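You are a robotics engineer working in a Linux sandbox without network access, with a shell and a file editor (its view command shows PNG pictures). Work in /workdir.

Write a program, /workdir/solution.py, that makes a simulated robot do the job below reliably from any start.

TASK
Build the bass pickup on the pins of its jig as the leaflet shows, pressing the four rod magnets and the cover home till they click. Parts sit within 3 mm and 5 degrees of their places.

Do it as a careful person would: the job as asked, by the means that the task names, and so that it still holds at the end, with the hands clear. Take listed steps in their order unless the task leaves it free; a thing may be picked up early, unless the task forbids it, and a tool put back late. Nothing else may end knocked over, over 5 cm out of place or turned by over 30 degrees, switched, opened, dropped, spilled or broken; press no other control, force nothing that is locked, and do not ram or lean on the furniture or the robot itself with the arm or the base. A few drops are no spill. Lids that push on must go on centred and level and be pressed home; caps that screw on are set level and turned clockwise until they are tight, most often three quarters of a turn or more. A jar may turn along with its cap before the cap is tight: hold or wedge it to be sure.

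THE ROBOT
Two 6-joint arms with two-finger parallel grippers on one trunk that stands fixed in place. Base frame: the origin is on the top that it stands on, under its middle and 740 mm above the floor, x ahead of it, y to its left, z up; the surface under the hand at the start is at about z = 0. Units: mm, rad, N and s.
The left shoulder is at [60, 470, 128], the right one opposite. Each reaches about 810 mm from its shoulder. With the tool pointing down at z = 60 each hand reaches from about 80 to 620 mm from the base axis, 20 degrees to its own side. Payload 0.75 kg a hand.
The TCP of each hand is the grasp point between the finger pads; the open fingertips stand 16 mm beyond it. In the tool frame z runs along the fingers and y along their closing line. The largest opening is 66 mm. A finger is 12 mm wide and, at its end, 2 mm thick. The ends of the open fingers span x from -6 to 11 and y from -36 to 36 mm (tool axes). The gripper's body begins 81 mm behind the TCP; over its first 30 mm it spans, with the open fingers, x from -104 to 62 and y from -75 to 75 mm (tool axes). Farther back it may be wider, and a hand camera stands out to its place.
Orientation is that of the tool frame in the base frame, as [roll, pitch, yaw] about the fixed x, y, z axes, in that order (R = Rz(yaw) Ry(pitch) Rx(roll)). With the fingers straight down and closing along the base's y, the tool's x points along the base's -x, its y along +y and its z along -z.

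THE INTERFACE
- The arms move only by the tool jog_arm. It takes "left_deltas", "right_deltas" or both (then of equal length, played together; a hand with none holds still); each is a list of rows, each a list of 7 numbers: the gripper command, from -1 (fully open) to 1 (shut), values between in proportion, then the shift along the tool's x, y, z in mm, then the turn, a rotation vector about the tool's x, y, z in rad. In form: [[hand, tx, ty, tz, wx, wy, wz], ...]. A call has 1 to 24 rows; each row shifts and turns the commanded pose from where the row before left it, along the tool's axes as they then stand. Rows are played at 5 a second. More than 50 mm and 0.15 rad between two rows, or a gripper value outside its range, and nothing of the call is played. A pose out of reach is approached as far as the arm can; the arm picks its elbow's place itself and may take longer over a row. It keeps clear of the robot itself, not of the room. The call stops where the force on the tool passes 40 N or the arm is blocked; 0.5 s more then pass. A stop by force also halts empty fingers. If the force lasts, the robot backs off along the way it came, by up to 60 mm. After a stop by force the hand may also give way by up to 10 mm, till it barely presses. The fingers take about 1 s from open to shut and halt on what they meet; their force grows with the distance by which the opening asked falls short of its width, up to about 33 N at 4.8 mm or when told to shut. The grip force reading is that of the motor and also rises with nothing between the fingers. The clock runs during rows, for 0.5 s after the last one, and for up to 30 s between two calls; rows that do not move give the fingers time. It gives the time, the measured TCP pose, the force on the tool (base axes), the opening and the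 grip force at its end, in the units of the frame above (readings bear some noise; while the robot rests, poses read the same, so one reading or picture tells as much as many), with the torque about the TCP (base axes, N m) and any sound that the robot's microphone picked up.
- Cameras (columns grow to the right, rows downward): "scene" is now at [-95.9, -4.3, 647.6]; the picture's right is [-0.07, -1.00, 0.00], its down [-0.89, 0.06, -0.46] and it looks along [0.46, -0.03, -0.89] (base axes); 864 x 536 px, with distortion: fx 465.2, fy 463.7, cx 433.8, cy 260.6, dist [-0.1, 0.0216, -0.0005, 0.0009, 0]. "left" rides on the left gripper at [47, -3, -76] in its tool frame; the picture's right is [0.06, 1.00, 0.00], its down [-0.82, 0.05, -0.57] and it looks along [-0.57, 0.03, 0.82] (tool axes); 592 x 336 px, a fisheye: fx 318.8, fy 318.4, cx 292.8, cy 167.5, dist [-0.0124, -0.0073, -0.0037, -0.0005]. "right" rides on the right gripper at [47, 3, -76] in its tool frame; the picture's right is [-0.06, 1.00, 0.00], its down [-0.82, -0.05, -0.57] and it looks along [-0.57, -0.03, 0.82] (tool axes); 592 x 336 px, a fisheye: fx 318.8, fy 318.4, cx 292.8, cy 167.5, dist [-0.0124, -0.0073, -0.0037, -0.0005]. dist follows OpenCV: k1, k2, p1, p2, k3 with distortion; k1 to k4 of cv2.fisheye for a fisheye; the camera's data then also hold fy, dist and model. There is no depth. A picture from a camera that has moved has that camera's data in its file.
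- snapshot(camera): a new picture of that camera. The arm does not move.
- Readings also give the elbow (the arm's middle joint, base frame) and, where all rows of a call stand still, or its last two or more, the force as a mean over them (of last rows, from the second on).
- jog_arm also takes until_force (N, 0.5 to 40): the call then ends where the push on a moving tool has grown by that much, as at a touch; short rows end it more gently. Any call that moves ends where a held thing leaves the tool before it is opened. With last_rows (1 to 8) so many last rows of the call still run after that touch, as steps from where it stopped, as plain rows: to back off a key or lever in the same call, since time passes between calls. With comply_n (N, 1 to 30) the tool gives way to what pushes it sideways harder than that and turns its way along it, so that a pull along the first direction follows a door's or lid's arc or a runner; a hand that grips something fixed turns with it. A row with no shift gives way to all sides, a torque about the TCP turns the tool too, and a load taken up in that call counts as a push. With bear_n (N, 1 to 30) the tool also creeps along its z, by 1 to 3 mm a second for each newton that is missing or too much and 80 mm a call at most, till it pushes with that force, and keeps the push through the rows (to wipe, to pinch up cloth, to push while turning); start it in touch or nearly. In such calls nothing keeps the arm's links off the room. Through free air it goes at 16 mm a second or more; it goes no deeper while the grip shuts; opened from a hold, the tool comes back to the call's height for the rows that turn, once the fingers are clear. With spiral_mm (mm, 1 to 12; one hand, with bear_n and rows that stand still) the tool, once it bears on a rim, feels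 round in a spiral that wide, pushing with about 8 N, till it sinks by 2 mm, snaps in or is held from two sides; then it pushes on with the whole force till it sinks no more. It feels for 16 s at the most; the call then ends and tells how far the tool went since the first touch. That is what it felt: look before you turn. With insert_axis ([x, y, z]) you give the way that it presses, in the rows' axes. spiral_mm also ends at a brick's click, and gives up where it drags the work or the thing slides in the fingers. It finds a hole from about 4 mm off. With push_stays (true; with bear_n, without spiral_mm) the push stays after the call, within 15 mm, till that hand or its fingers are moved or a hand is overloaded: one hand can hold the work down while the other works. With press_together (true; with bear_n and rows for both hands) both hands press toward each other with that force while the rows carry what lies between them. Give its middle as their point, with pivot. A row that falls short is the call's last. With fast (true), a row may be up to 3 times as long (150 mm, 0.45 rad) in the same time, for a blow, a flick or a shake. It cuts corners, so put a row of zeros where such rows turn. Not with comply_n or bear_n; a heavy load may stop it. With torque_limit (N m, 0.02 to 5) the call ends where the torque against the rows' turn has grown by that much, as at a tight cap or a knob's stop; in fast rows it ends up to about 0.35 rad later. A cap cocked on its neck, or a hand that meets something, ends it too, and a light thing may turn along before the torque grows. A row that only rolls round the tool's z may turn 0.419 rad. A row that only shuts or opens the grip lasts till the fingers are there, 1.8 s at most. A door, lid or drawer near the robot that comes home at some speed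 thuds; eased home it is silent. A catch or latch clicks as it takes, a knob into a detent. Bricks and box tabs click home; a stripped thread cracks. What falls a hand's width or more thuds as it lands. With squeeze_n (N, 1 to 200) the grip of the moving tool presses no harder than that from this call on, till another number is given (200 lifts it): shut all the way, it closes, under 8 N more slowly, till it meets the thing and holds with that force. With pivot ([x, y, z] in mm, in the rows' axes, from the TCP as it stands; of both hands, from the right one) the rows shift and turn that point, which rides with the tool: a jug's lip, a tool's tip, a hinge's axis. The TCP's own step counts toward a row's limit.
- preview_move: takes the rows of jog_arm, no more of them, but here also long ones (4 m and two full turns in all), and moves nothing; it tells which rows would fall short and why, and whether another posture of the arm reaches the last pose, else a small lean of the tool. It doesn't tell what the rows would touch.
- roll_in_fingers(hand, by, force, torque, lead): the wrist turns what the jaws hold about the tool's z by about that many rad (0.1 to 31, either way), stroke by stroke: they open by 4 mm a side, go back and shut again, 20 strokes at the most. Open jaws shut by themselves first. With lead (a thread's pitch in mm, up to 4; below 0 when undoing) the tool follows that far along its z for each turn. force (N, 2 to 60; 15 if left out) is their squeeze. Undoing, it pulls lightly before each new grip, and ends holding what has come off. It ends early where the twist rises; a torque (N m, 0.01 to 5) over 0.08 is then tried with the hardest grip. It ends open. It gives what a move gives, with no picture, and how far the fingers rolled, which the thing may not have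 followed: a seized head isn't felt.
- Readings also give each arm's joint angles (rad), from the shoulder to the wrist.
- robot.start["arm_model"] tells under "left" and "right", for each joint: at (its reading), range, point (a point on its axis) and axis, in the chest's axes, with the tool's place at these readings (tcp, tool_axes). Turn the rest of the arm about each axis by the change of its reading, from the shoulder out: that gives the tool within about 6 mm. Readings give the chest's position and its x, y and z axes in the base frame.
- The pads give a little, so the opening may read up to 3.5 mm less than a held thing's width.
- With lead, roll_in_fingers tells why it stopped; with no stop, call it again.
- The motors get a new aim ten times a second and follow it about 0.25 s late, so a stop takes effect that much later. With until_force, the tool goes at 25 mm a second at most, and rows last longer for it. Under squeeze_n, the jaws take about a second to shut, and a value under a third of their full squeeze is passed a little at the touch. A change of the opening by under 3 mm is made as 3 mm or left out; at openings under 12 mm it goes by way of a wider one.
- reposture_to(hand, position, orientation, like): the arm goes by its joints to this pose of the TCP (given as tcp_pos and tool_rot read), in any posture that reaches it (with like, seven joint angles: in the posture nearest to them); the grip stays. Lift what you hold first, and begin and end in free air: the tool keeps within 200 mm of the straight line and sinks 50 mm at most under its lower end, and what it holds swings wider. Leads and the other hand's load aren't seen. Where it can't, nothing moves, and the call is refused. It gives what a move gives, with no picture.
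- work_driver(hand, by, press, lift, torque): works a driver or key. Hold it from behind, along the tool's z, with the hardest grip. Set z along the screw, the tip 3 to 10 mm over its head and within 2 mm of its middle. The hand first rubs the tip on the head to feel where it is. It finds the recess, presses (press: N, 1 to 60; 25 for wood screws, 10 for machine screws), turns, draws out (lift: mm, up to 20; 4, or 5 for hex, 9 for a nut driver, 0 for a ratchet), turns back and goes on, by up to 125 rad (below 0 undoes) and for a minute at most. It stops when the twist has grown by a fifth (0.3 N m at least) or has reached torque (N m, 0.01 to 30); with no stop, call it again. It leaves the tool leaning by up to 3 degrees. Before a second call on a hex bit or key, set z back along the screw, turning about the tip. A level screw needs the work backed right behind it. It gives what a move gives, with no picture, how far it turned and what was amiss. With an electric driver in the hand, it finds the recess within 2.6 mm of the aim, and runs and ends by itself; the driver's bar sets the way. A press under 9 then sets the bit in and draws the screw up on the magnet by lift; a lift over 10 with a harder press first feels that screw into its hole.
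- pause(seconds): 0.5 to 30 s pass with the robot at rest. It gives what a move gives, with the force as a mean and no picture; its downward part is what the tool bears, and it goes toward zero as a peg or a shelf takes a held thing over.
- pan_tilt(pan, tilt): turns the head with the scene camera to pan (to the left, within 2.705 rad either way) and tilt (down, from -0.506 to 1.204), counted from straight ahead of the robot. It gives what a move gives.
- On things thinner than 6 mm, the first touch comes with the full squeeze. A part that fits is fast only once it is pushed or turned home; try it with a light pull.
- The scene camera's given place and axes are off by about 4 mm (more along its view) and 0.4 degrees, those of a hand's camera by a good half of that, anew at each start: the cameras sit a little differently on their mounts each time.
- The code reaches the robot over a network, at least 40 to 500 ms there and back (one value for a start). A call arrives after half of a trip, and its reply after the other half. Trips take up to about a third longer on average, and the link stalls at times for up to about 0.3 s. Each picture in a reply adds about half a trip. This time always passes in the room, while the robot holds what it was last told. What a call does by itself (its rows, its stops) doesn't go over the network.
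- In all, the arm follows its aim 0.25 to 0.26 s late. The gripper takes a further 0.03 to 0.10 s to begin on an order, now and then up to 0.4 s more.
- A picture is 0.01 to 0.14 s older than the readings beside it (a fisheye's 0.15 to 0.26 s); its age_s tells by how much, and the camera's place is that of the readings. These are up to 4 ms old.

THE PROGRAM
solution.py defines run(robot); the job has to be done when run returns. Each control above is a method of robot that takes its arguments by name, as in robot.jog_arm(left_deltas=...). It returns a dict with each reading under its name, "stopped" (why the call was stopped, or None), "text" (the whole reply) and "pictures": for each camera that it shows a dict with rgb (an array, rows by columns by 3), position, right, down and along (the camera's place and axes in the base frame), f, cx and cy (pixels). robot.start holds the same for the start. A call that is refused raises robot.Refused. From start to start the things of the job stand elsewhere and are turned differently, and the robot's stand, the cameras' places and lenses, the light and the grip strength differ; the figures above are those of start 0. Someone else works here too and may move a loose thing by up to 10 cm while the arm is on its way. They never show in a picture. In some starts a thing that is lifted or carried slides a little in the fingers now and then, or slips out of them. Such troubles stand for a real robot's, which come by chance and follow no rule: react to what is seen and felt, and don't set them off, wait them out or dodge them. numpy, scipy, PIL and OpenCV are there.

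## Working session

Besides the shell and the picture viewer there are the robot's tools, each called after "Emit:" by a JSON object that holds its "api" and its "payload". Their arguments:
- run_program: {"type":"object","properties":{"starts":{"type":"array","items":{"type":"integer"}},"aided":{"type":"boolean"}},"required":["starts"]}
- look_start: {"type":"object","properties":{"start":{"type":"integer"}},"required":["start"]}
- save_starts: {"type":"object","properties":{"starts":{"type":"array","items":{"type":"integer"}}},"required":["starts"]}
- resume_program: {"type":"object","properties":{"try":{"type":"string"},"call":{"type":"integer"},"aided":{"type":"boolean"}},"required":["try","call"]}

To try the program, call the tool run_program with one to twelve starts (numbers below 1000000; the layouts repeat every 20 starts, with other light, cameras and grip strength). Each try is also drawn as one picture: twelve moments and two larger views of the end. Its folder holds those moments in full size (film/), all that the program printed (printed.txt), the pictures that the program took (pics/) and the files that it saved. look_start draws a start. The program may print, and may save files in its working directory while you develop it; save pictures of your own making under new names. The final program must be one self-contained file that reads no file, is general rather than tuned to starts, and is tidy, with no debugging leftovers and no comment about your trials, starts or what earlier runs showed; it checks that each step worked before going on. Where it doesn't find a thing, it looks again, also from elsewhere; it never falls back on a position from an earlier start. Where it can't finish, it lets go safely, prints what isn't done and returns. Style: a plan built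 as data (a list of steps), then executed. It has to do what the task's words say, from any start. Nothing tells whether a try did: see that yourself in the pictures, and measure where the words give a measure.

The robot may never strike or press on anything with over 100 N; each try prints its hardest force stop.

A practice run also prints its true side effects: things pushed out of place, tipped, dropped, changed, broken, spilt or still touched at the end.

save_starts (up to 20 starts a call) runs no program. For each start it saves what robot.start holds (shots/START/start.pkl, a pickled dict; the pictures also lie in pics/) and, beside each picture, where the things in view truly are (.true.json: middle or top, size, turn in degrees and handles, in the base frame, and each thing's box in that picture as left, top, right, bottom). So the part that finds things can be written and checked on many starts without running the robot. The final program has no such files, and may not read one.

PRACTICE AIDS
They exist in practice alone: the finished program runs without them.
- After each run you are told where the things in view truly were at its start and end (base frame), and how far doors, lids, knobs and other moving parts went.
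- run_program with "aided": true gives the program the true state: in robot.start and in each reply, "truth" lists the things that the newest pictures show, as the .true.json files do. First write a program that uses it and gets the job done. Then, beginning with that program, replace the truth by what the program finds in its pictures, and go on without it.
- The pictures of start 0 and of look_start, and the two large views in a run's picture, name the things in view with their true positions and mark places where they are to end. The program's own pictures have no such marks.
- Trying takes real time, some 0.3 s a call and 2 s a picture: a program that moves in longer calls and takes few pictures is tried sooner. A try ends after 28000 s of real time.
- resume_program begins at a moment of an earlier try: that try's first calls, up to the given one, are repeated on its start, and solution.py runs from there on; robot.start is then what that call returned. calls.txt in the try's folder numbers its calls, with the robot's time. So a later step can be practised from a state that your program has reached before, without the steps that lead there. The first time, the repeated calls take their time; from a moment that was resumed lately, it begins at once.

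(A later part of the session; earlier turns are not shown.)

```bash
cd /workdir/dev; ls; wc -l p*.py e_*.py devtail.py; cat p1_geom.py p2_shapes.py p3_view.py
```

```text
an1.py
an2.py
an3.py
an4.py
an5.py
armerr.py
armerr2.py
armerr3.py
devtail.py
dv.py
e_common.py
e_ctl.py
e_joint.py
e_mag.py
e_plate.py
e_scene.py
e_stiff.py
e_views.py
exp2.py
exp_common.py
fing.py
fits.pkl
geo.py
kin0.py
mk.sh
mont.py
p10_grasp.py
p1_geom.py
p2_shapes.py
p3_view.py
p4_parts.py
p5_chart.py
p6_survey.py
p7_bench.py
p8_arm.py
p9_eyes.py
plot.py
scn.py
series.pkl
so.sh
t1.py
t10.py
t11.py
t12.py
t13.py
t14.py
t15.py
t16.py
t17.py
t18.py
t19.py
t2.py
t20.py
t21.py
t3.py
t4.py
t5.py
t6.py
t7.py
t8.py
t9.py
t_col.py
t_find.py
t_sur.py
trk.py
trq.py
tru.py
zoom.py
   50 p10_grasp.py
  166 p1_geom.py
  117 p2_shapes.py
  144 p3_view.py
   64 p4_parts.py
   60 p5_chart.py
   70 p6_survey.py
   95 p7_bench.py
  272 p8_arm.py
   58 p9_eyes.py
   28 plot.py
  135 e_common.py
   17 e_ctl.py
   12 e_joint.py
   28 e_mag.py
   20 e_plate.py
    5 e_scene.py
   22 e_stiff.py
   30 e_views.py
   43 devtail.py
 1436 total
from functools import lru_cache

import cv2
import numpy as np
from scipy import ndimage
from scipy.spatial import ConvexHull

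UP = np.array([0.0, 0.0, 1.0])
DEG = np.pi / 180


# ---------------------------------------------------------------- geometry

def turn(vector):
    return cv2.Rodrigues(np.asarray(vector, float).reshape(3, 1))[0]


def turn_vector(rotation):
    skew = np.array([rotation[2, 1] - rotation[1, 2], rotation[0, 2] - rotation[2, 0],
                     rotation[1, 0] - rotation[0, 1]]) / 2
    if np.trace(rotation) > 2.99:
        return skew * (1 + skew @ skew / 6)
    return cv2.Rodrigues(np.ascontiguousarray(rotation))[0].ravel()


def about_x(angle):
    c, s = np.cos(angle), np.sin(angle)
    return np.array([[1, 0, 0], [0, c, -s], [0, s, c]])


def about_y(angle):
    c, s = np.cos(angle), np.sin(angle)
    return np.array([[c, 0, s], [0, 1, 0], [-s, 0, c]])


def about_z(angle):
    c, s = np.cos(angle), np.sin(angle)
    return np.array([[c, -s, 0], [s, c, 0], [0, 0, 1]])


def frame(position=(0, 0, 0), rotation=np.eye(3)):
    pose = np.eye(4)
    pose[:3, :3] = rotation
    pose[:3, 3] = position
    return pose


def inverse(pose):
    return frame(-pose[:3, :3].T @ pose[:3, 3], pose[:3, :3].T)


def apply(pose, points):
    return np.asarray(points, float) @ pose[:3, :3].T + pose[:3, 3]


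def shifted(pose, shift):
    return frame(pose[:3, 3] + shift, pose[:3, :3])


def nudged(pose, step):
    """The pose moved by step[:3] and turned about its own origin by step[3:], in the outer axes."""
    return frame(pose[:3, 3] + step[:3], turn(step[3:]) @ pose[:3, :3])


def offset(pose, reference):
    """The step that nudges the reference to the pose."""
    return np.r_[pose[:3, 3] - reference[:3, 3], turn_vector(pose[:3, :3] @ reference[:3, :3].T)]


def flat(x, y, z, yaw):
    return frame((x, y, z), about_z(yaw))


def yaw_of(pose):
    return np.arctan2(pose[1, 0], pose[0, 0])


def tilt_of(pose):
    return np.arccos(np.clip(pose[2, 2], -1, 1))


def wrap(angle, period=2 * np.pi):
    return (angle + period / 2) % period - period / 2


def norm(vector):
    return float(np.linalg.norm(vector))


def unit(vectors):
    return vectors / np.maximum(np.linalg.norm(vectors, axis=-1, keepdims=True), 1e-9)


def cross_matrix(v):
    return np.array([[0, -v[2], v[1]], [v[2], 0, -v[0]], [-v[1], v[0], 0]])


def tool_axes(heading, lean=0.0):
    """Fingers down, the camera looking toward the heading; a positive lean raises the camera's side."""
    return about_z(heading) @ about_y(np.pi + lean)


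class Chain:
    """The kinematics of one arm: waist, shoulder, elbow and a wrist of three meeting axes."""

    JOINTS = [0, 1, 3, 4, 5, 6]

    def __init__(self, model, chest):
        at = np.array(model["at"])[self.JOINTS]
        points = np.array(model["point"])[self.JOINTS] + chest
        self.limits = np.array(model["range"])[self.JOINTS]
        self.side = np.sign(model["axis"][0][2])
        self.shoulder = points[1]
        self.upper = norm(points[2] - points[1])
        self.fore = norm(points[4] - points[2])
        self.hand = norm(np.array(model["tcp"]) + chest - points[4])
        azimuth = self.side * at[0]
        outward = np.array([np.cos(azimuth), np.sin(azimuth), 0])
        self.crank = np.arctan2((points[2] - points[1]) @ outward, points[2, 2] - points[1, 2]) - at[1]

    def links(self, q):
        """The tool's pose, and each joint's axis and a point on it."""
        waist = about_z(self.side * q[0])
        fore = waist @ about_y(q[1] + q[2])
        rolled = fore @ about_z(self.side * q[3])
        tool = rolled @ about_y(q[4]) @ about_z(self.side * q[5])
        bend = q[1] + self.crank
        elbow = self.shoulder + waist @ [self.upper * np.sin(bend), 0, self.upper * np.cos(bend)]
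        wrist = elbow + self.fore * fore[:, 2]
        axes = np.array([self.side * UP, waist[:, 1], waist[:, 1], self.side * fore[:, 2], rolled[:, 1],
                         self.side * tool[:, 2]])
        points = np.array([self.shoulder, self.shoulder, elbow, wrist, wrist, wrist])
        return frame(wrist + self.hand * tool[:, 2], tool), axes, points

    def pose(self, q):
        return self.links(q)[0]

    def jacobian(self, q, point):
        _, axes, points = self.links(q)
        return np.hstack([np.cross(axes, point - points), axes]).T

    def joints(self, pose, near=None):
        """The elbow-up angles for a pose, limits aside; None beyond the arm's length."""
        reach = pose[:3, 3] - self.hand * pose[:3, 2] - self.shoulder
        azimuth = np.arctan2(reach[1], reach[0])
        cosine = (reach @ reach - self.upper ** 2 - self.fore ** 2) / (2 * self.upper * self.fore)
        if abs(cosine) >= 1:
            return None
        bend = np.arccos(cosine)
        upper = (np.arctan2(np.hypot(*reach[:2]), reach[2])
                 - np.arctan2(self.fore * np.sin(bend), self.upper + self.fore * cosine))
        wrist = (about_z(azimuth) @ about_y(upper + bend)).T @ pose[:3, :3]
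        q = np.array([self.side * azimuth, upper - self.crank, bend + self.crank,
                      self.side * np.arctan2(wrist[1, 2], wrist[0, 2]),
                      np.arctan2(np.hypot(wrist[0, 2], wrist[1, 2]), wrist[2, 2]),
                      self.side * np.arctan2(wrist[2, 1], -wrist[2, 0])])
        if near is not None:
            q[5] = near[5] + wrap(q[5] - near[5])
        return q

    def slack(self, q):
        """How far the angles are from their ends, a stretched elbow and a straight wrist."""
        if q is None:
            return -1.0
        return min((q - self.limits[:, 0]).min(), (self.limits[:, 1] - q).min(),
                   q[2] - self.crank - 0.2, q[4] - 0.25, 2.0 - abs(q[3]))


# ---------------------------------------------------------------- shapes

def oval(length, width, spacing=2.0, x=0.0, y=0.0):
    """Points and outward normals round an oval with half-circle ends."""
    radius, half = width / 2, (length - width) / 2
    count = max(6, int(np.pi * radius / spacing))
    angles = (np.arange(count) + 0.5) / count * np.pi - np.pi / 2
    normals = np.c_[np.cos(angles), np.sin(angles)]
    points = normals * radius + [half, 0]
    count = int(2 * half / spacing)
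    if count:
        along = half - (np.arange(count) + 0.5) / count * 2 * half
        points = np.r_[points, np.c_[along, np.full(count, radius)]]
        normals = np.r_[normals, np.tile([0.0, 1.0], (count, 1))]
    return np.r_[points, -points] + [x, y], np.r_[normals, -normals]


def circle(diameter, x=0.0, y=0.0):
    return oval(diameter, diameter, 1.5, x, y)


def oblong(length, width, spacing=2.5):
    rows = []
    for size, other, normal in ((length, width, (0.0, 1.0)), (width, length, (1.0, 0.0))):
        count = int(size / spacing)
        along = ((np.arange(count) + 0.5) / count - 0.5) * size
        rows.append(np.c_[np.outer(along, normal[::-1]) + np.multiply(normal, other / 2),
                          np.tile(normal, (count, 1))])
    rows = np.vstack(rows)
    return np.r_[rows[:, :2], -rows[:, :2]], np.r_[rows[:, 2:], -rows[:, 2:]]


class Shape:
    """A thing as the cameras see it: edges between faces, upright rods, and convex solids that hide."""

    def __init__(self):
        self.edges = np.zeros((0, 14))
        self.rods = []
        self.solids = []

    def rim(self, outline, z, facing=1, hole=False, weight=1.0, wall=0.0, slopes=(0, 90)):
        """The edge between a face that looks up or down and a wall of the given height, each with its slope."""
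        points, normals = outline
        count = len(points)
        sides = np.c_[-normals if hole else normals, np.zeros(count)]
        faces = [facing * UP * np.cos(slope * DEG) + sides * np.sin(slope * DEG) for slope in slopes]
        rows = np.c_[points, np.full(count, z), np.cross(UP, sides), faces[0], faces[1],
                     np.full(count, weight), np.full(count, wall)]
        self.edges = np.r_[self.edges, rows]
        return self

    def solid(self, outline, bottom, top):
        points, normals = outline
        keep = np.unique(np.round(normals * 4), axis=0, return_index=True)[1]
        planes = np.c_[normals[keep], np.zeros(len(keep)), -(points[keep] * normals[keep]).sum(axis=1)]
        self.solids.append(np.r_[planes, [[0, 0, 1, -top], [0, 0, -1, bottom]]])
        return self

    def block(self, outline, bottom, top, foot_weight=0.3):
        self.rim(outline, top, wall=top - bottom).solid(outline, bottom, top)
        return self.rim(outline, bottom, -1, weight=foot_weight) if foot_weight else self

    def rod(self, diameter, x, y, bottom, top, weight=1.0):
        self.rods.append((np.array([x, y, bottom]), np.array([x, y, top]), diameter / 2, weight))
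        return self

    def add(self, other, pose):
        rotation = pose[:3, :3]
        edges = other.edges.copy()
        edges[:, :12] = (edges[:, :12].reshape(-1, 4, 3) @ rotation.T).reshape(-1, 12)
        edges[:, :3] += pose[:3, 3]
        self.edges = np.r_[self.edges, edges]
        self.rods += [(apply(pose, a), apply(pose, b), radius, weight) for a, b, radius, weight in other.rods]
        self.solids += moved_solids(other.solids, pose)
        return self

    def outline(self, eye, others=()):
        """The edge points seen from the eye, their tangents and their weights."""
        edges = self.edges
        sight = unit(eye - edges[:, :3])
        face, side = (sight * edges[:, 6:9]).sum(axis=1), (sight * edges[:, 9:12]).sum(axis=1)
        thin_wall = (side > 0) & (face > 0) & (np.abs(side * edges[:, 13] - 1.2) < 0.9)
        rows = [np.c_[edges[:, :6], edges[:, 12] * np.where(thin_wall, 0.3, 1)][(face > 0.05) | (side > 0.08)]]
        for bottom, top, radius, weight in self.rods:
            axis = unit(top - bottom)
            aside = unit(np.cross(axis, eye - bottom)) * radius
            count = max(2, int(norm(np.cross(top - bottom, unit(eye - bottom))) / 1.2))
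            middle = bottom + np.outer((np.arange(count) + 0.5) / count, top - bottom)
            rows.append(np.c_[np.r_[middle + aside, middle - aside], np.tile(np.r_[axis, weight], (2 * count, 1))])
        rows = np.vstack(rows)
        rows = rows[~hidden(rows[:, :3], eye, self.solids, -0.6) & ~hidden(rows[:, :3], eye, others, 0.8)]
        return rows[:, :3], rows[:, 3:6], rows[:, 6]


def moved_solids(solids, pose):
    back = inverse(pose)
    return [planes @ back for planes in solids]


def hull(points):
    return np.unique(np.round(ConvexHull(points).equations, 6), axis=0)


def hidden(points, eye, solids, growth):
    """Which points lie behind any of the convex solids, each grown by so many mm."""
    result = np.zeros(len(points), bool)
    for planes in solids:
        start = points @ planes[:, :3].T + planes[:, 3] - growth
        rate = (eye - points) @ planes[:, :3].T
        rate[np.abs(rate) < 1e-9] = 1e-9
        crossing = -start / rate
        enter = np.where(rate < 0, crossing, 0).max(axis=1, initial=0)
        leave = np.where(rate > 0, crossing, 1).min(axis=1, initial=1)
        result |= enter < leave
    return result


# ---------------------------------------------------------------- pictures

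class View:
    """One picture with its camera; poses of things are given in the camera's axes."""

    def __init__(self, picture):
        self.rgb = np.asarray(picture["rgb"], np.float32)
        self.smooth = cv2.GaussianBlur(self.rgb, (0, 0), 0.7)
        left, _, right = np.linalg.svd(np.array([picture["right"], picture["down"], picture["along"]]).T)
        self.pose = frame(picture["position"], left @ right)
        self.focal = np.array([picture["f"], picture.get("fy", picture["f"])])
        self.centre = np.array([picture["cx"], picture["cy"]])
        self.dist = np.r_[picture.get("dist", []), np.zeros(5)][:5]
        self.fisheye = picture.get("model") == "fisheye"

    def project(self, points):
        k = self.dist
        if self.fisheye:
            radius = np.maximum(np.hypot(points[..., 0], points[..., 1]), 1e-9)
            angle = np.arctan2(radius, points[..., 2])
            square = np.minimum(angle ** 2, 1.7)
            bent = angle * (1 + square * (k[0] + square * (k[1] + square * (k[2] + square * k[3]))))
            return points[..., :2] * (bent / radius)[..., None] * self.focal + self.centre
        depth = np.maximum(points[..., 2], 1e-3)
        x, y = points[..., 0] / depth, points[..., 1] / depth
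        square = np.minimum(x * x + y * y, 2.5)
        radial = 1 + square * (k[0] + square * (k[1] + square * k[4]))
        bent = np.stack([x * radial + 2 * k[2] * x * y + k[3] * (square + 2 * x * x),
                         y * radial + k[2] * (square + 2 * y * y) + 2 * k[3] * x * y], axis=-1)
        return bent * self.focal + self.centre

    def inside(self, pixels, border=3):
        height, width = self.rgb.shape[:2]
        return ((pixels > border) & (pixels < [width - 1 - border, height - 1 - border])).all(axis=-1)

    def colours(self, pixels, image=None):
        return cv2.remap(self.smooth if image is None else image, pixels.astype(np.float32), None,
                         cv2.INTER_LINEAR, borderMode=cv2.BORDER_REPLICATE)

    def contour(self, shape, pose, blockers=(), border=3):
        """A shape's visible edge points: in its own axes, as pixels, their pixel normals, their weights."""
        back = inverse(pose)
        points, tangents, weights = shape.outline(back[:3, 3], moved_solids(blockers, back))
        pixels = self.project(apply(pose, points))
        along = self.project(apply(pose, points + 0.1 * tangents)) - pixels
        keep = self.inside(pixels, border)
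        spacing = np.minimum(np.linalg.norm(along, axis=1) * 10, 1)
        return points[keep], pixels[keep], (unit(along)[:, ::-1] * [1, -1])[keep], (weights * spacing)[keep]

    def edge_offsets(self, pixels, normals, reach):
        """How far along each normal the likeliest edge lies, and its strength."""
        steps = np.arange(-reach - 1.5, reach + 1.6, 0.5)
        line = pixels[:, None] + normals[:, None] * steps[:, None]
        aside = (normals[:, ::-1] * [0.8, -0.8])[:, None]
        profile = (self.colours(line + aside) + self.colours(line - aside)) / 2
        slope = np.linalg.norm(profile[:, 2:] - profile[:, :-2], axis=2)
        before, here, after = slope[:, :-2], slope[:, 1:-1], slope[:, 2:]
        steps = steps[2:-2]
        peaks = np.where((here >= before) & (here > after), here, 0)
        best = (np.sqrt(peaks) * np.exp(-0.5 * (steps / reach) ** 2)).argmax(axis=1)
        at = np.arange(len(pixels)), best
        bend = np.minimum(before[at] - 2 * here[at] + after[at], -1e-6)
        return steps[best] + 0.25 * np.clip((before[at] - after[at]) / bend, -1, 1), peaks[at]

    def pixel_rates(self, pose, points, normals):
        """Pixels moved along the normals for each unit of a nudge of the pose."""
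        seen = apply(pose, points)
        pixels = self.project(seen)
        rates = np.stack([((self.project(seen + 0.01 * axis) - pixels) * normals).sum(axis=1) * 100
                          for axis in np.eye(3)], axis=1)
        return np.c_[rates, np.cross(seen - pose[:3, 3], rates)]

    def refine(self, shape, pose, prior, spread, blockers=(), reaches=(6, 4, 3, 2, 2, 1.5, 1.5)):
        """Fits a shape's edges to the picture's, given a prior pose and its covariance."""
        stiffness = np.linalg.inv(spread)
        fit = Fit(pose, np.zeros((6, 6)), 0.0, 0.0)
        for reach in reaches:
            points, pixels, normals, weights = self.contour(shape, pose, blockers)
            if len(points) < 6:
                return Fit(pose, np.zeros((6, 6)), 0.0, 0.0)
            offsets, strength = self.edge_offsets(pixels, normals, reach)
            rates = self.pixel_rates(pose, points, normals)
            trust = weights * np.clip((strength - 2) / 10, 0, 1)
            drift, step = offset(pose, prior), np.zeros(6)
            for scale in (reach / 2, reach / 3, max(reach / 4, 0.45)):
                heed = EDGE_WEIGHT * trust / (1 + ((offsets - rates @ step) / scale) ** 2) ** 2
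                information = rates.T @ (rates * heed[:, None])
                step = np.linalg.solve(information + stiffness, rates.T @ (heed * offsets) - stiffness @ drift)
            pose = nudged(pose, step)
            support = float((trust * np.exp(-0.5 * ((offsets - rates @ step) / 0.8) ** 2)).sum())
            fit = Fit(pose, information, support / weights.sum(), support)
        return fit

    def likely_shifts(self, shape, pose, spread, blockers, count):
        """The nudges within the prior that slide the shape's outline onto the most edges."""
        points, pixels, normals, weights = self.contour(shape, pose, blockers, border=-20)
        if len(points) < 6:
            return []
        middle = points.mean(axis=0, keepdims=True)
        rates = np.vstack([self.pixel_rates(pose, middle, axis[None]) for axis in np.eye(2)])
        scatter = rates @ spread @ rates.T + np.eye(2)
        spans = np.minimum(3 * np.sqrt(np.diag(scatter)), 70)
        grid = np.stack(np.meshgrid(*[np.arange(-span, span + 1, 1.5) for span in spans]), axis=-1)
        gradients = [cv2.GaussianBlur(cv2.Sobel(self.rgb, cv2.CV_32F, dx, 1 - dx) / 8, (0, 0), 1.3) for dx in (1, 0)]
        score = np.zeros(grid.shape[:2])
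        for i in range(0, len(points), 1 + len(points) // 120):
            across, down = (self.colours(pixels[i] + grid, image) for image in gradients)
            normal = np.linalg.norm(across * normals[i, 0] + down * normals[i, 1], axis=2)
            tangent = np.linalg.norm(across * normals[i, 1] - down * normals[i, 0], axis=2)
            score += weights[i] * np.tanh(np.maximum(normal - tangent, 0) / 8) * self.inside(pixels[i] + grid, 0)
        score *= np.exp(-0.03 * ((grid @ np.linalg.inv(scatter)) * grid).sum(axis=2))
        peaks = np.argwhere((score == ndimage.maximum_filter(score, 5)) & (score > 0))
        peaks = sorted(peaks, key=lambda at: -score[tuple(at)])[:count]
        return [spread @ rates.T @ np.linalg.solve(scatter, grid[tuple(at)]) for at in peaks]

    def locate(self, shape, prior, spread, blockers=(), tries=3):
        """The best fit of a shape that is expected near the prior pose."""
        steps = [np.zeros(6)] + self.likely_shifts(shape, prior, spread, blockers, tries)
        fits = [self.refine(shape, nudged(prior, step), prior, spread, blockers) for step in steps]
        stiffness = np.linalg.inv(spread)

        def merit(fit):
            drift = offset(fit.pose, prior)
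            return np.sqrt(fit.support * fit.match) * np.exp(-0.008 * drift @ stiffness @ drift)
        best = max(fits, key=merit)
        return max(best, self.refine(shape, best.pose, prior, spread, blockers, (8, 5, 3, 2, 1.5, 1.5)), key=merit)


EDGE_WEIGHT = 0.5


class Fit:
    """A fitted pose, what the picture tells of it, and the share and number of its edges that were found."""

    def __init__(self, pose, information, match, support):
        self.pose, self.information, self.match, self.support = pose, information, match, support


def spread_of(shift, angle, rotation=np.eye(3)):
    """The covariance of a pose from its errors along and about the given axes (mm, degrees)."""
    axes = np.kron(np.eye(2), rotation)
    return axes @ np.diag(np.r_[np.ones(3) * shift, np.ones(3) * angle * DEG] ** 2) @ axes.T
```

```bash
cd /workdir/dev; cat p4_parts.py p5_chart.py p6_survey.py p7_bench.py
```

```text
# ---------------------------------------------------------------- the things on the bench

PITCH = 19.0
HOLES = [(k - 1.5) * PITCH for k in range(4)]
PINS = [-50.0, 50.0]
BAR_TOP, PIN_TOP, RIB_TOP = 30.0, 38.0, 16.0
MAGNET_WIDTH, MAGNET_LENGTH, BEVEL = 9.5, 19.0, 0.82


class Kind:
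    """A flat-topped thing, its origin under its middle and x along its length.

    A paint is a brightness, warmth and greenness against the mat's, then a tolerance for each."""

    def __init__(self, name, size, paints, rounded=True, holes=(), bite=0.0):
        self.name, self.paints, self.holes, self.bite = name, np.array(paints), holes, bite
        self.length, self.width, self.height = size
        self.outline = (oval if rounded else oblong)(self.length, self.width)
        self.yaws = np.arange(0, 180, 7.5) * DEG
        self.lying = np.eye(4)
        self.shape = Shape().block(self.outline, 0, self.height)
        for hole in holes:
            self.shape.rim(hole, self.height, hole=True, wall=2)


def row_of_holes(diameter):
    return [circle(diameter, x) for x in HOLES]


LONG_PLATE = Kind("long plate", (112, 32, 2), [(-0.2, 0.45, 0, 0.25, 0.18, 0.1)], bite=-4.0,
                  holes=row_of_holes(9.5) + [circle(4.3, x) for x in PINS])
SHORT_PLATE = Kind("short plate", (83, 26, 2), [(0, 1.3, -0.32, 0.3, 0.35, 0.14)], bite=-3.0,
                   holes=row_of_holes(9.9))
COIL = Kind("coil", (82, 24.8, 11), [(0.3, 1.6, 0, 0.5, 0.4, 0.14), (1.0, 0.95, 0.08, 0.3, 0.3, 0.1)], bite=3.0,
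            holes=[oval(69, 11.8)])
COVER = Kind("cover", (88.7, 31.8, 15), [(0.9, 0.66, 0.06, 0.25, 0.16, 0.1)], bite=4.0, holes=row_of_holes(10.2))

MAGNET = Kind("magnet", (MAGNET_LENGTH, MAGNET_WIDTH, 6), [(0.75, 0.4, 0, 0.4, 0.17, 0.08)])
MAGNET.outline = oblong(MAGNET_LENGTH, MAGNET_WIDTH - 1.5)
MAGNET.lying = frame((0, 0, MAGNET_WIDTH / 2), about_y(np.pi / 2))
MAGNET.shape = Shape().rod(MAGNET_WIDTH, 0, 0, 1 - MAGNET_LENGTH / 2, MAGNET_LENGTH / 2 - 1)
MAGNET.shape.solid(circle(MAGNET_WIDTH), -MAGNET_LENGTH / 2, MAGNET_LENGTH / 2)
for end in (-1, 1):
    MAGNET.shape.rim(circle(MAGNET_WIDTH - 2 * BEVEL), end * MAGNET_LENGTH / 2, end, slopes=(0, 45))
    MAGNET.shape.rim(circle(MAGNET_WIDTH), end * (MAGNET_LENGTH / 2 - BEVEL), end, slopes=(45, 90))

WOOD = [(0.45, 0.95, 0.06, 0.25, 0.2, 0.1)]
BOARD = Kind("parts board", (150, 150, 8), WOOD, rounded=False)
RACK = Kind("magnet rack", (150, 50, 8), WOOD, rounded=False)
RACK.shape.block(oblong(140, 26), RACK.height, 13, 0)

LEAFLET = Kind("leaflet", (430, 60, 0), [(0.7, 0.53, 0.01, 0.3, 0.15, 0.08)], rounded=False)
LEAFLET.yaws = np.arange(-135, -44, 3) * DEG
LEAFLET.shape = Shape().add(Shape().rim(oblong(420, 306, 6), 0), frame((0, 46.5, 132.5), about_x(60 * DEG)))
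LEAFLET_ROOM = hull([(x, y, z) for x in (-222, 222) for y, z in ((-42, 0), (120, 280), (175, 280), (175, 0))])

JIG = Kind("jig", (169.6, 79.6, 11.9), [(0.3, 0.38, 0, 0.7, 0.12, 0.07)], rounded=False)
JIG.shape.block(oblong(115.4, 19.8), JIG.height, BAR_TOP, 0)
for pin in PINS:
    JIG.shape.rod(3.8, pin, 0, BAR_TOP + 0.5, PIN_TOP - 2).solid(circle(3.8, pin), BAR_TOP, PIN_TOP)
    for side in (-29, 29):
        JIG.shape.rim(circle(8.6, np.sign(pin) * 74, side), JIG.height + 0.3, weight=0.5)


class Chart:
    """A picture laid out on the bench as seen from above, in which things are sought by paint and outline."""

    STEP = 2.0
    TONES = np.array([[1 / 3, 1, -0.5], [1 / 3, 0, 1], [1 / 3, -1, -0.5]])

    def __init__(self, view, camera, bounds):
        self.view, self.camera = view, camera
        self.grid = np.stack(np.meshgrid(*[np.arange(*span, self.STEP) for span in bounds], indexing="ij"), axis=-1)
        colours, seen = self.colours(0.0)
        blue = seen & (colours[..., 2] > 1.15 * colours[..., 0]) & (colours[..., 2] > colours[..., 1])
        self.mat = np.median(colours[blue] if blue.sum() > 500 else colours.reshape(-1, 3), axis=0)

    def colours(self, height):
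        points = apply(inverse(self.camera), np.dstack([self.grid, np.full(self.grid.shape[:2], height)]))
        pixels = self.view.project(points)
        return self.view.colours(pixels, self.view.rgb) + 4, self.view.inside(pixels, 0) & (points[..., 2] > 0)

    def likeness(self, paints, height):
        colours, seen = self.colours(height)
        tones = np.log(colours / self.mat) @ self.TONES
        misfit = np.min([(((tones - paint[:3]) / paint[3:]) ** 2).sum(axis=2) for paint in paints], axis=0)
        return np.float32(seen / (1 + misfit ** 2 / 9))

    def stencil(self, kind, yaw):
        """Weights that sum to one on the thing's face and to minus one round about it."""
        half = int(np.hypot(kind.length, kind.width) / 2 / self.STEP) + 7
        fine = np.zeros((3 * (2 * half + 1),) * 2, np.uint8)
        for (points, _), value in [(kind.outline, 255)] + [(hole, 0) for hole in kind.holes]:
            corners = (points @ about_z(yaw)[:2, :2].T / self.STEP + half) * 3 + 1
            cv2.fillConvexPoly(fine, cv2.convexHull(np.int32(corners[:, ::-1] * 16)), value, cv2.LINE_8, 4)
        face = cv2.resize(fine, None, fx=1 / 3, fy=1 / 3, interpolation=cv2.INTER_AREA) / 255
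        around = (ndimage.distance_transform_edt(face < 0.5) < 4.5) & (face < 0.1)
        return np.float32(face / face.sum() - around / around.sum())

    def candidates(self, kind, base, count):
        """The best scores and poses for a thing that lies on something of the given height."""
        likeness = self.likeness(kind.paints, base + kind.height)
        scores = np.array([cv2.filter2D(likeness, -1, self.stencil(kind, yaw), borderType=cv2.BORDER_REPLICATE)
                           for yaw in kind.yaws])
        best = scores.max(axis=0)
        peaks = np.argwhere((best == ndimage.maximum_filter(best, 9)) & (best > 0.1))
        peaks = sorted(map(tuple, peaks), key=lambda at: -best[at])[:count]
        return [(float(best[at]), flat(*self.grid[at], base, kind.yaws[scores[:, at[0], at[1]].argmax()]) @ kind.lying)
                for at in peaks]

    def find(self, kind, base=0.0, count=4):
        """The candidates with their edges fitted, as merit and pose, the best first."""
        spread = spread_of([4, 4, 0.3], [0.1, 0.1, 4], self.camera[:3, :3].T)
        found = []
        for score, pose in self.candidates(kind, base, count):
            prior = inverse(self.camera) @ pose
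            if kind is MAGNET:
                found.append((score, pose))
            else:
                fit = self.view.locate(kind.shape, prior, spread, tries=1)
                found.append((np.sqrt(score) * fit.match, self.camera @ fit.pose))
        return sorted(found, key=lambda entry: -entry[0])


# ---------------------------------------------------------------- where the hands truly are

HANDS = ("left", "right")
JITTER = spread_of(0.3, 0.12)


def in_axes(rotation):
    """Takes nudges from the outer axes to the given ones."""
    return np.kron(np.eye(2), rotation.T)


class Survey:
    """The errors of both arms' joints and camera mounts and the jig's place, fitted to all sightings of the jig."""

    ARM_SPREAD = np.r_[np.array([1, 1, 1.2, 2, 2, 2]) * DEG, 2.2, 2.2, 4.0, np.full(3, 0.3 * DEG)]
    JIG_SPREAD = np.r_[8, 8, 0.3, 0.05 * DEG, 0.05 * DEG, 1.5 * DEG]

    def __init__(self, chains, mounts):
        self.chains, self.mounts = chains, mounts
        self.stiffness = np.diag(np.r_[self.ARM_SPREAD, self.ARM_SPREAD, self.JIG_SPREAD] ** -2.0)
        self.spread = np.linalg.inv(self.stiffness)
        self.errors = np.zeros(30)
        self.sightings = []
        self.first_jig = np.eye(4)

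    @property
    def jig(self):
        return nudged(self.first_jig, self.errors[24:])

    def joint_errors(self, hand):
        return self.errors[12 * HANDS.index(hand):][:6]

    def mount(self, hand):
        error = self.errors[12 * HANDS.index(hand) + 6:][:6]
        return self.mounts[hand] @ nudged(np.eye(4), error)

    def camera(self, hand, q):
        return self.chains[hand].pose(q + self.joint_errors(hand)) @ self.mount(hand)

    def expect(self, hand, q, pose=None):
        """The pose of a thing, or else of the jig, in the camera's axes, and how it changes with the errors."""
        camera = self.camera(hand, q)
        rates = np.zeros((6, 30))
        if pose is None:
            pose, rates[:, 24:] = self.jig, np.eye(6)
        lever = np.eye(6)
        lever[:3, 3:] = -cross_matrix(pose[:3, 3] - camera[:3, 3])
        first = 12 * HANDS.index(hand)
        rates[:, first:first + 6] = -self.chains[hand].jacobian(q + self.joint_errors(hand), pose[:3, 3])
        rates[:, first + 6:first + 12] = -lever @ in_axes(camera[:3, :3]).T
        return inverse(camera) @ pose, in_axes(camera[:3, :3]) @ rates

    def doubt(self, rates):
        return rates @ self.spread @ rates.T + JITTER

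    def add(self, hand, q, fit, prior, spread):
        """Takes in a sighting of the jig that was fitted with the given prior."""
        pull = np.linalg.solve(spread, offset(fit.pose, prior))
        soften = np.linalg.inv(np.eye(6) + fit.information @ JITTER)
        self.sightings.append((hand, q, fit.pose, soften @ fit.information, soften @ pull))
        for _ in range(3):
            information, drive = self.stiffness.copy(), -self.stiffness @ self.errors
            for hand, q, pose, weight, pull in self.sightings:
                expected, rates = self.expect(hand, q)
                information += rates.T @ weight @ rates
                drive += rates.T @ (weight @ offset(pose, expected) + pull)
            self.spread = np.linalg.inv(information)
            self.errors = self.errors + self.spread @ drive


# ---------------------------------------------------------------- the bench and the room on it

FINGERTIP = 16.0
TIP_CORNERS = (-1.6, 8.3)
WIDEST = 66.0


def finger_section(back, opening, side):
    """The corners of a finger so many mm behind its tip, in the tool's axes."""
    return np.array([[x, side * (opening / 2 + y), FINGERTIP - back]
                     for x in (TIP_CORNERS[0] - 0.35 * back, TIP_CORNERS[1] + 0.19 * back)
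                     for y in (0, 2 + 0.46 * back)])


def finger_solids(opening):
    """What the fingers hide from the hand's camera, in the tool's axes."""
    blades = [np.vstack([finger_section(back, opening, side) for back in (0, 60)]) for side in (-1, 1)]
    roots = [[(x, side * (opening / 2 + y), z) for x in (-25, 22) for y in (6, 45) for z in (-16, -60)]
             for side in (-1, 1)]
    return [hull(points) for points in blades + roots]


@lru_cache(maxsize=None)
def hand_balls(opening):
    """Balls that cover the hand, as rows of place and radius in the tool's axes."""
    rows = []
    for back in (0, 3, 6, 10, 15, 21, 28, 37, 48, 62, 78):
        for side in (-1, 1):
            corners = finger_section(back, opening, side)
            points = np.r_[corners, (corners[:2] + corners[2:]) / 2]
            rows += [(*point, 1.5 + 0.1 * back) for point in points]
    rows += [(x, y, z, 10) for x in (-45, -10, 25, 55) for y in np.linspace(-75, 75, 7) for z in (-81, -111)]
    rows += [(x, y, z, 10) for y in (-22, 0, 22)
             for x, z in ((45, -72), (62, -78), (66, -100), (-65, -86), (-85, -90), (-104, -94), (-115, -118))]
    rows += [(0, 0, z, 55) for z in (-140, -170, -200)] + [(-70, 0, -135, 45)]
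    return np.array(rows)


class Obstacles:
    """Convex solids, gathered to tell the room that balls have among them."""

    def __init__(self, solids):
        self.planes = np.float32(np.vstack(solids))
        self.starts = np.cumsum([0] + [len(planes) for planes in solids[:-1]])

    def gaps(self, points):
        heights = self.planes[:, :3] @ np.float32(points).T + self.planes[:, 3:]
        return np.maximum.reduceat(heights, self.starts).min(axis=0)

    def room(self, balls):
        return float((self.gaps(balls[:, :3]) - balls[:, 3]).min())


class Thing:
    """A thing with its pose and the covariance of that."""

    def __init__(self, kind, pose, spread=None):
        self.kind, self.pose = kind, pose
        self.spread = spread_of([6, 6, 1], [1, 1, 10 if kind is MAGNET else 3]) if spread is None else spread

    def solids(self):
        return moved_solids([LEAFLET_ROOM] if self.kind is LEAFLET else self.kind.shape.solids, self.pose)


class Bench:
    """What lies about, and what is built on the jig so far."""

    def __init__(self, survey):
        self.survey = survey
        self.things = []
        self.built = []
        fixed = Shape().solid(circle(56), 0, 700).solid(circle(125), 0, 45)
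        for chain in survey.chains.values():
            fixed.solid(circle(215, *chain.shoulder[:2]), 0, 25).solid(circle(135, *chain.shoulder[:2]), 0, 170)
        self.robot_solids = fixed.solids

    def all(self, kind):
        return [thing for thing in self.things if thing.kind is kind]

    def work(self):
        """The jig with what is built on it."""
        shape = Shape().add(JIG.shape, np.eye(4))
        for thing in self.built:
            shape.add(thing.kind.shape, thing.pose)
        return shape

    def solids(self, without=None):
        loose = [planes for thing in self.things if thing is not without for planes in thing.solids()]
        return loose + moved_solids(self.work().solids, self.survey.jig)

    def obstacles(self, without=None):
        mat = np.array([[0, 0, 1, 4.0]])
        return Obstacles(self.solids(without) + self.robot_solids + [mat])
```

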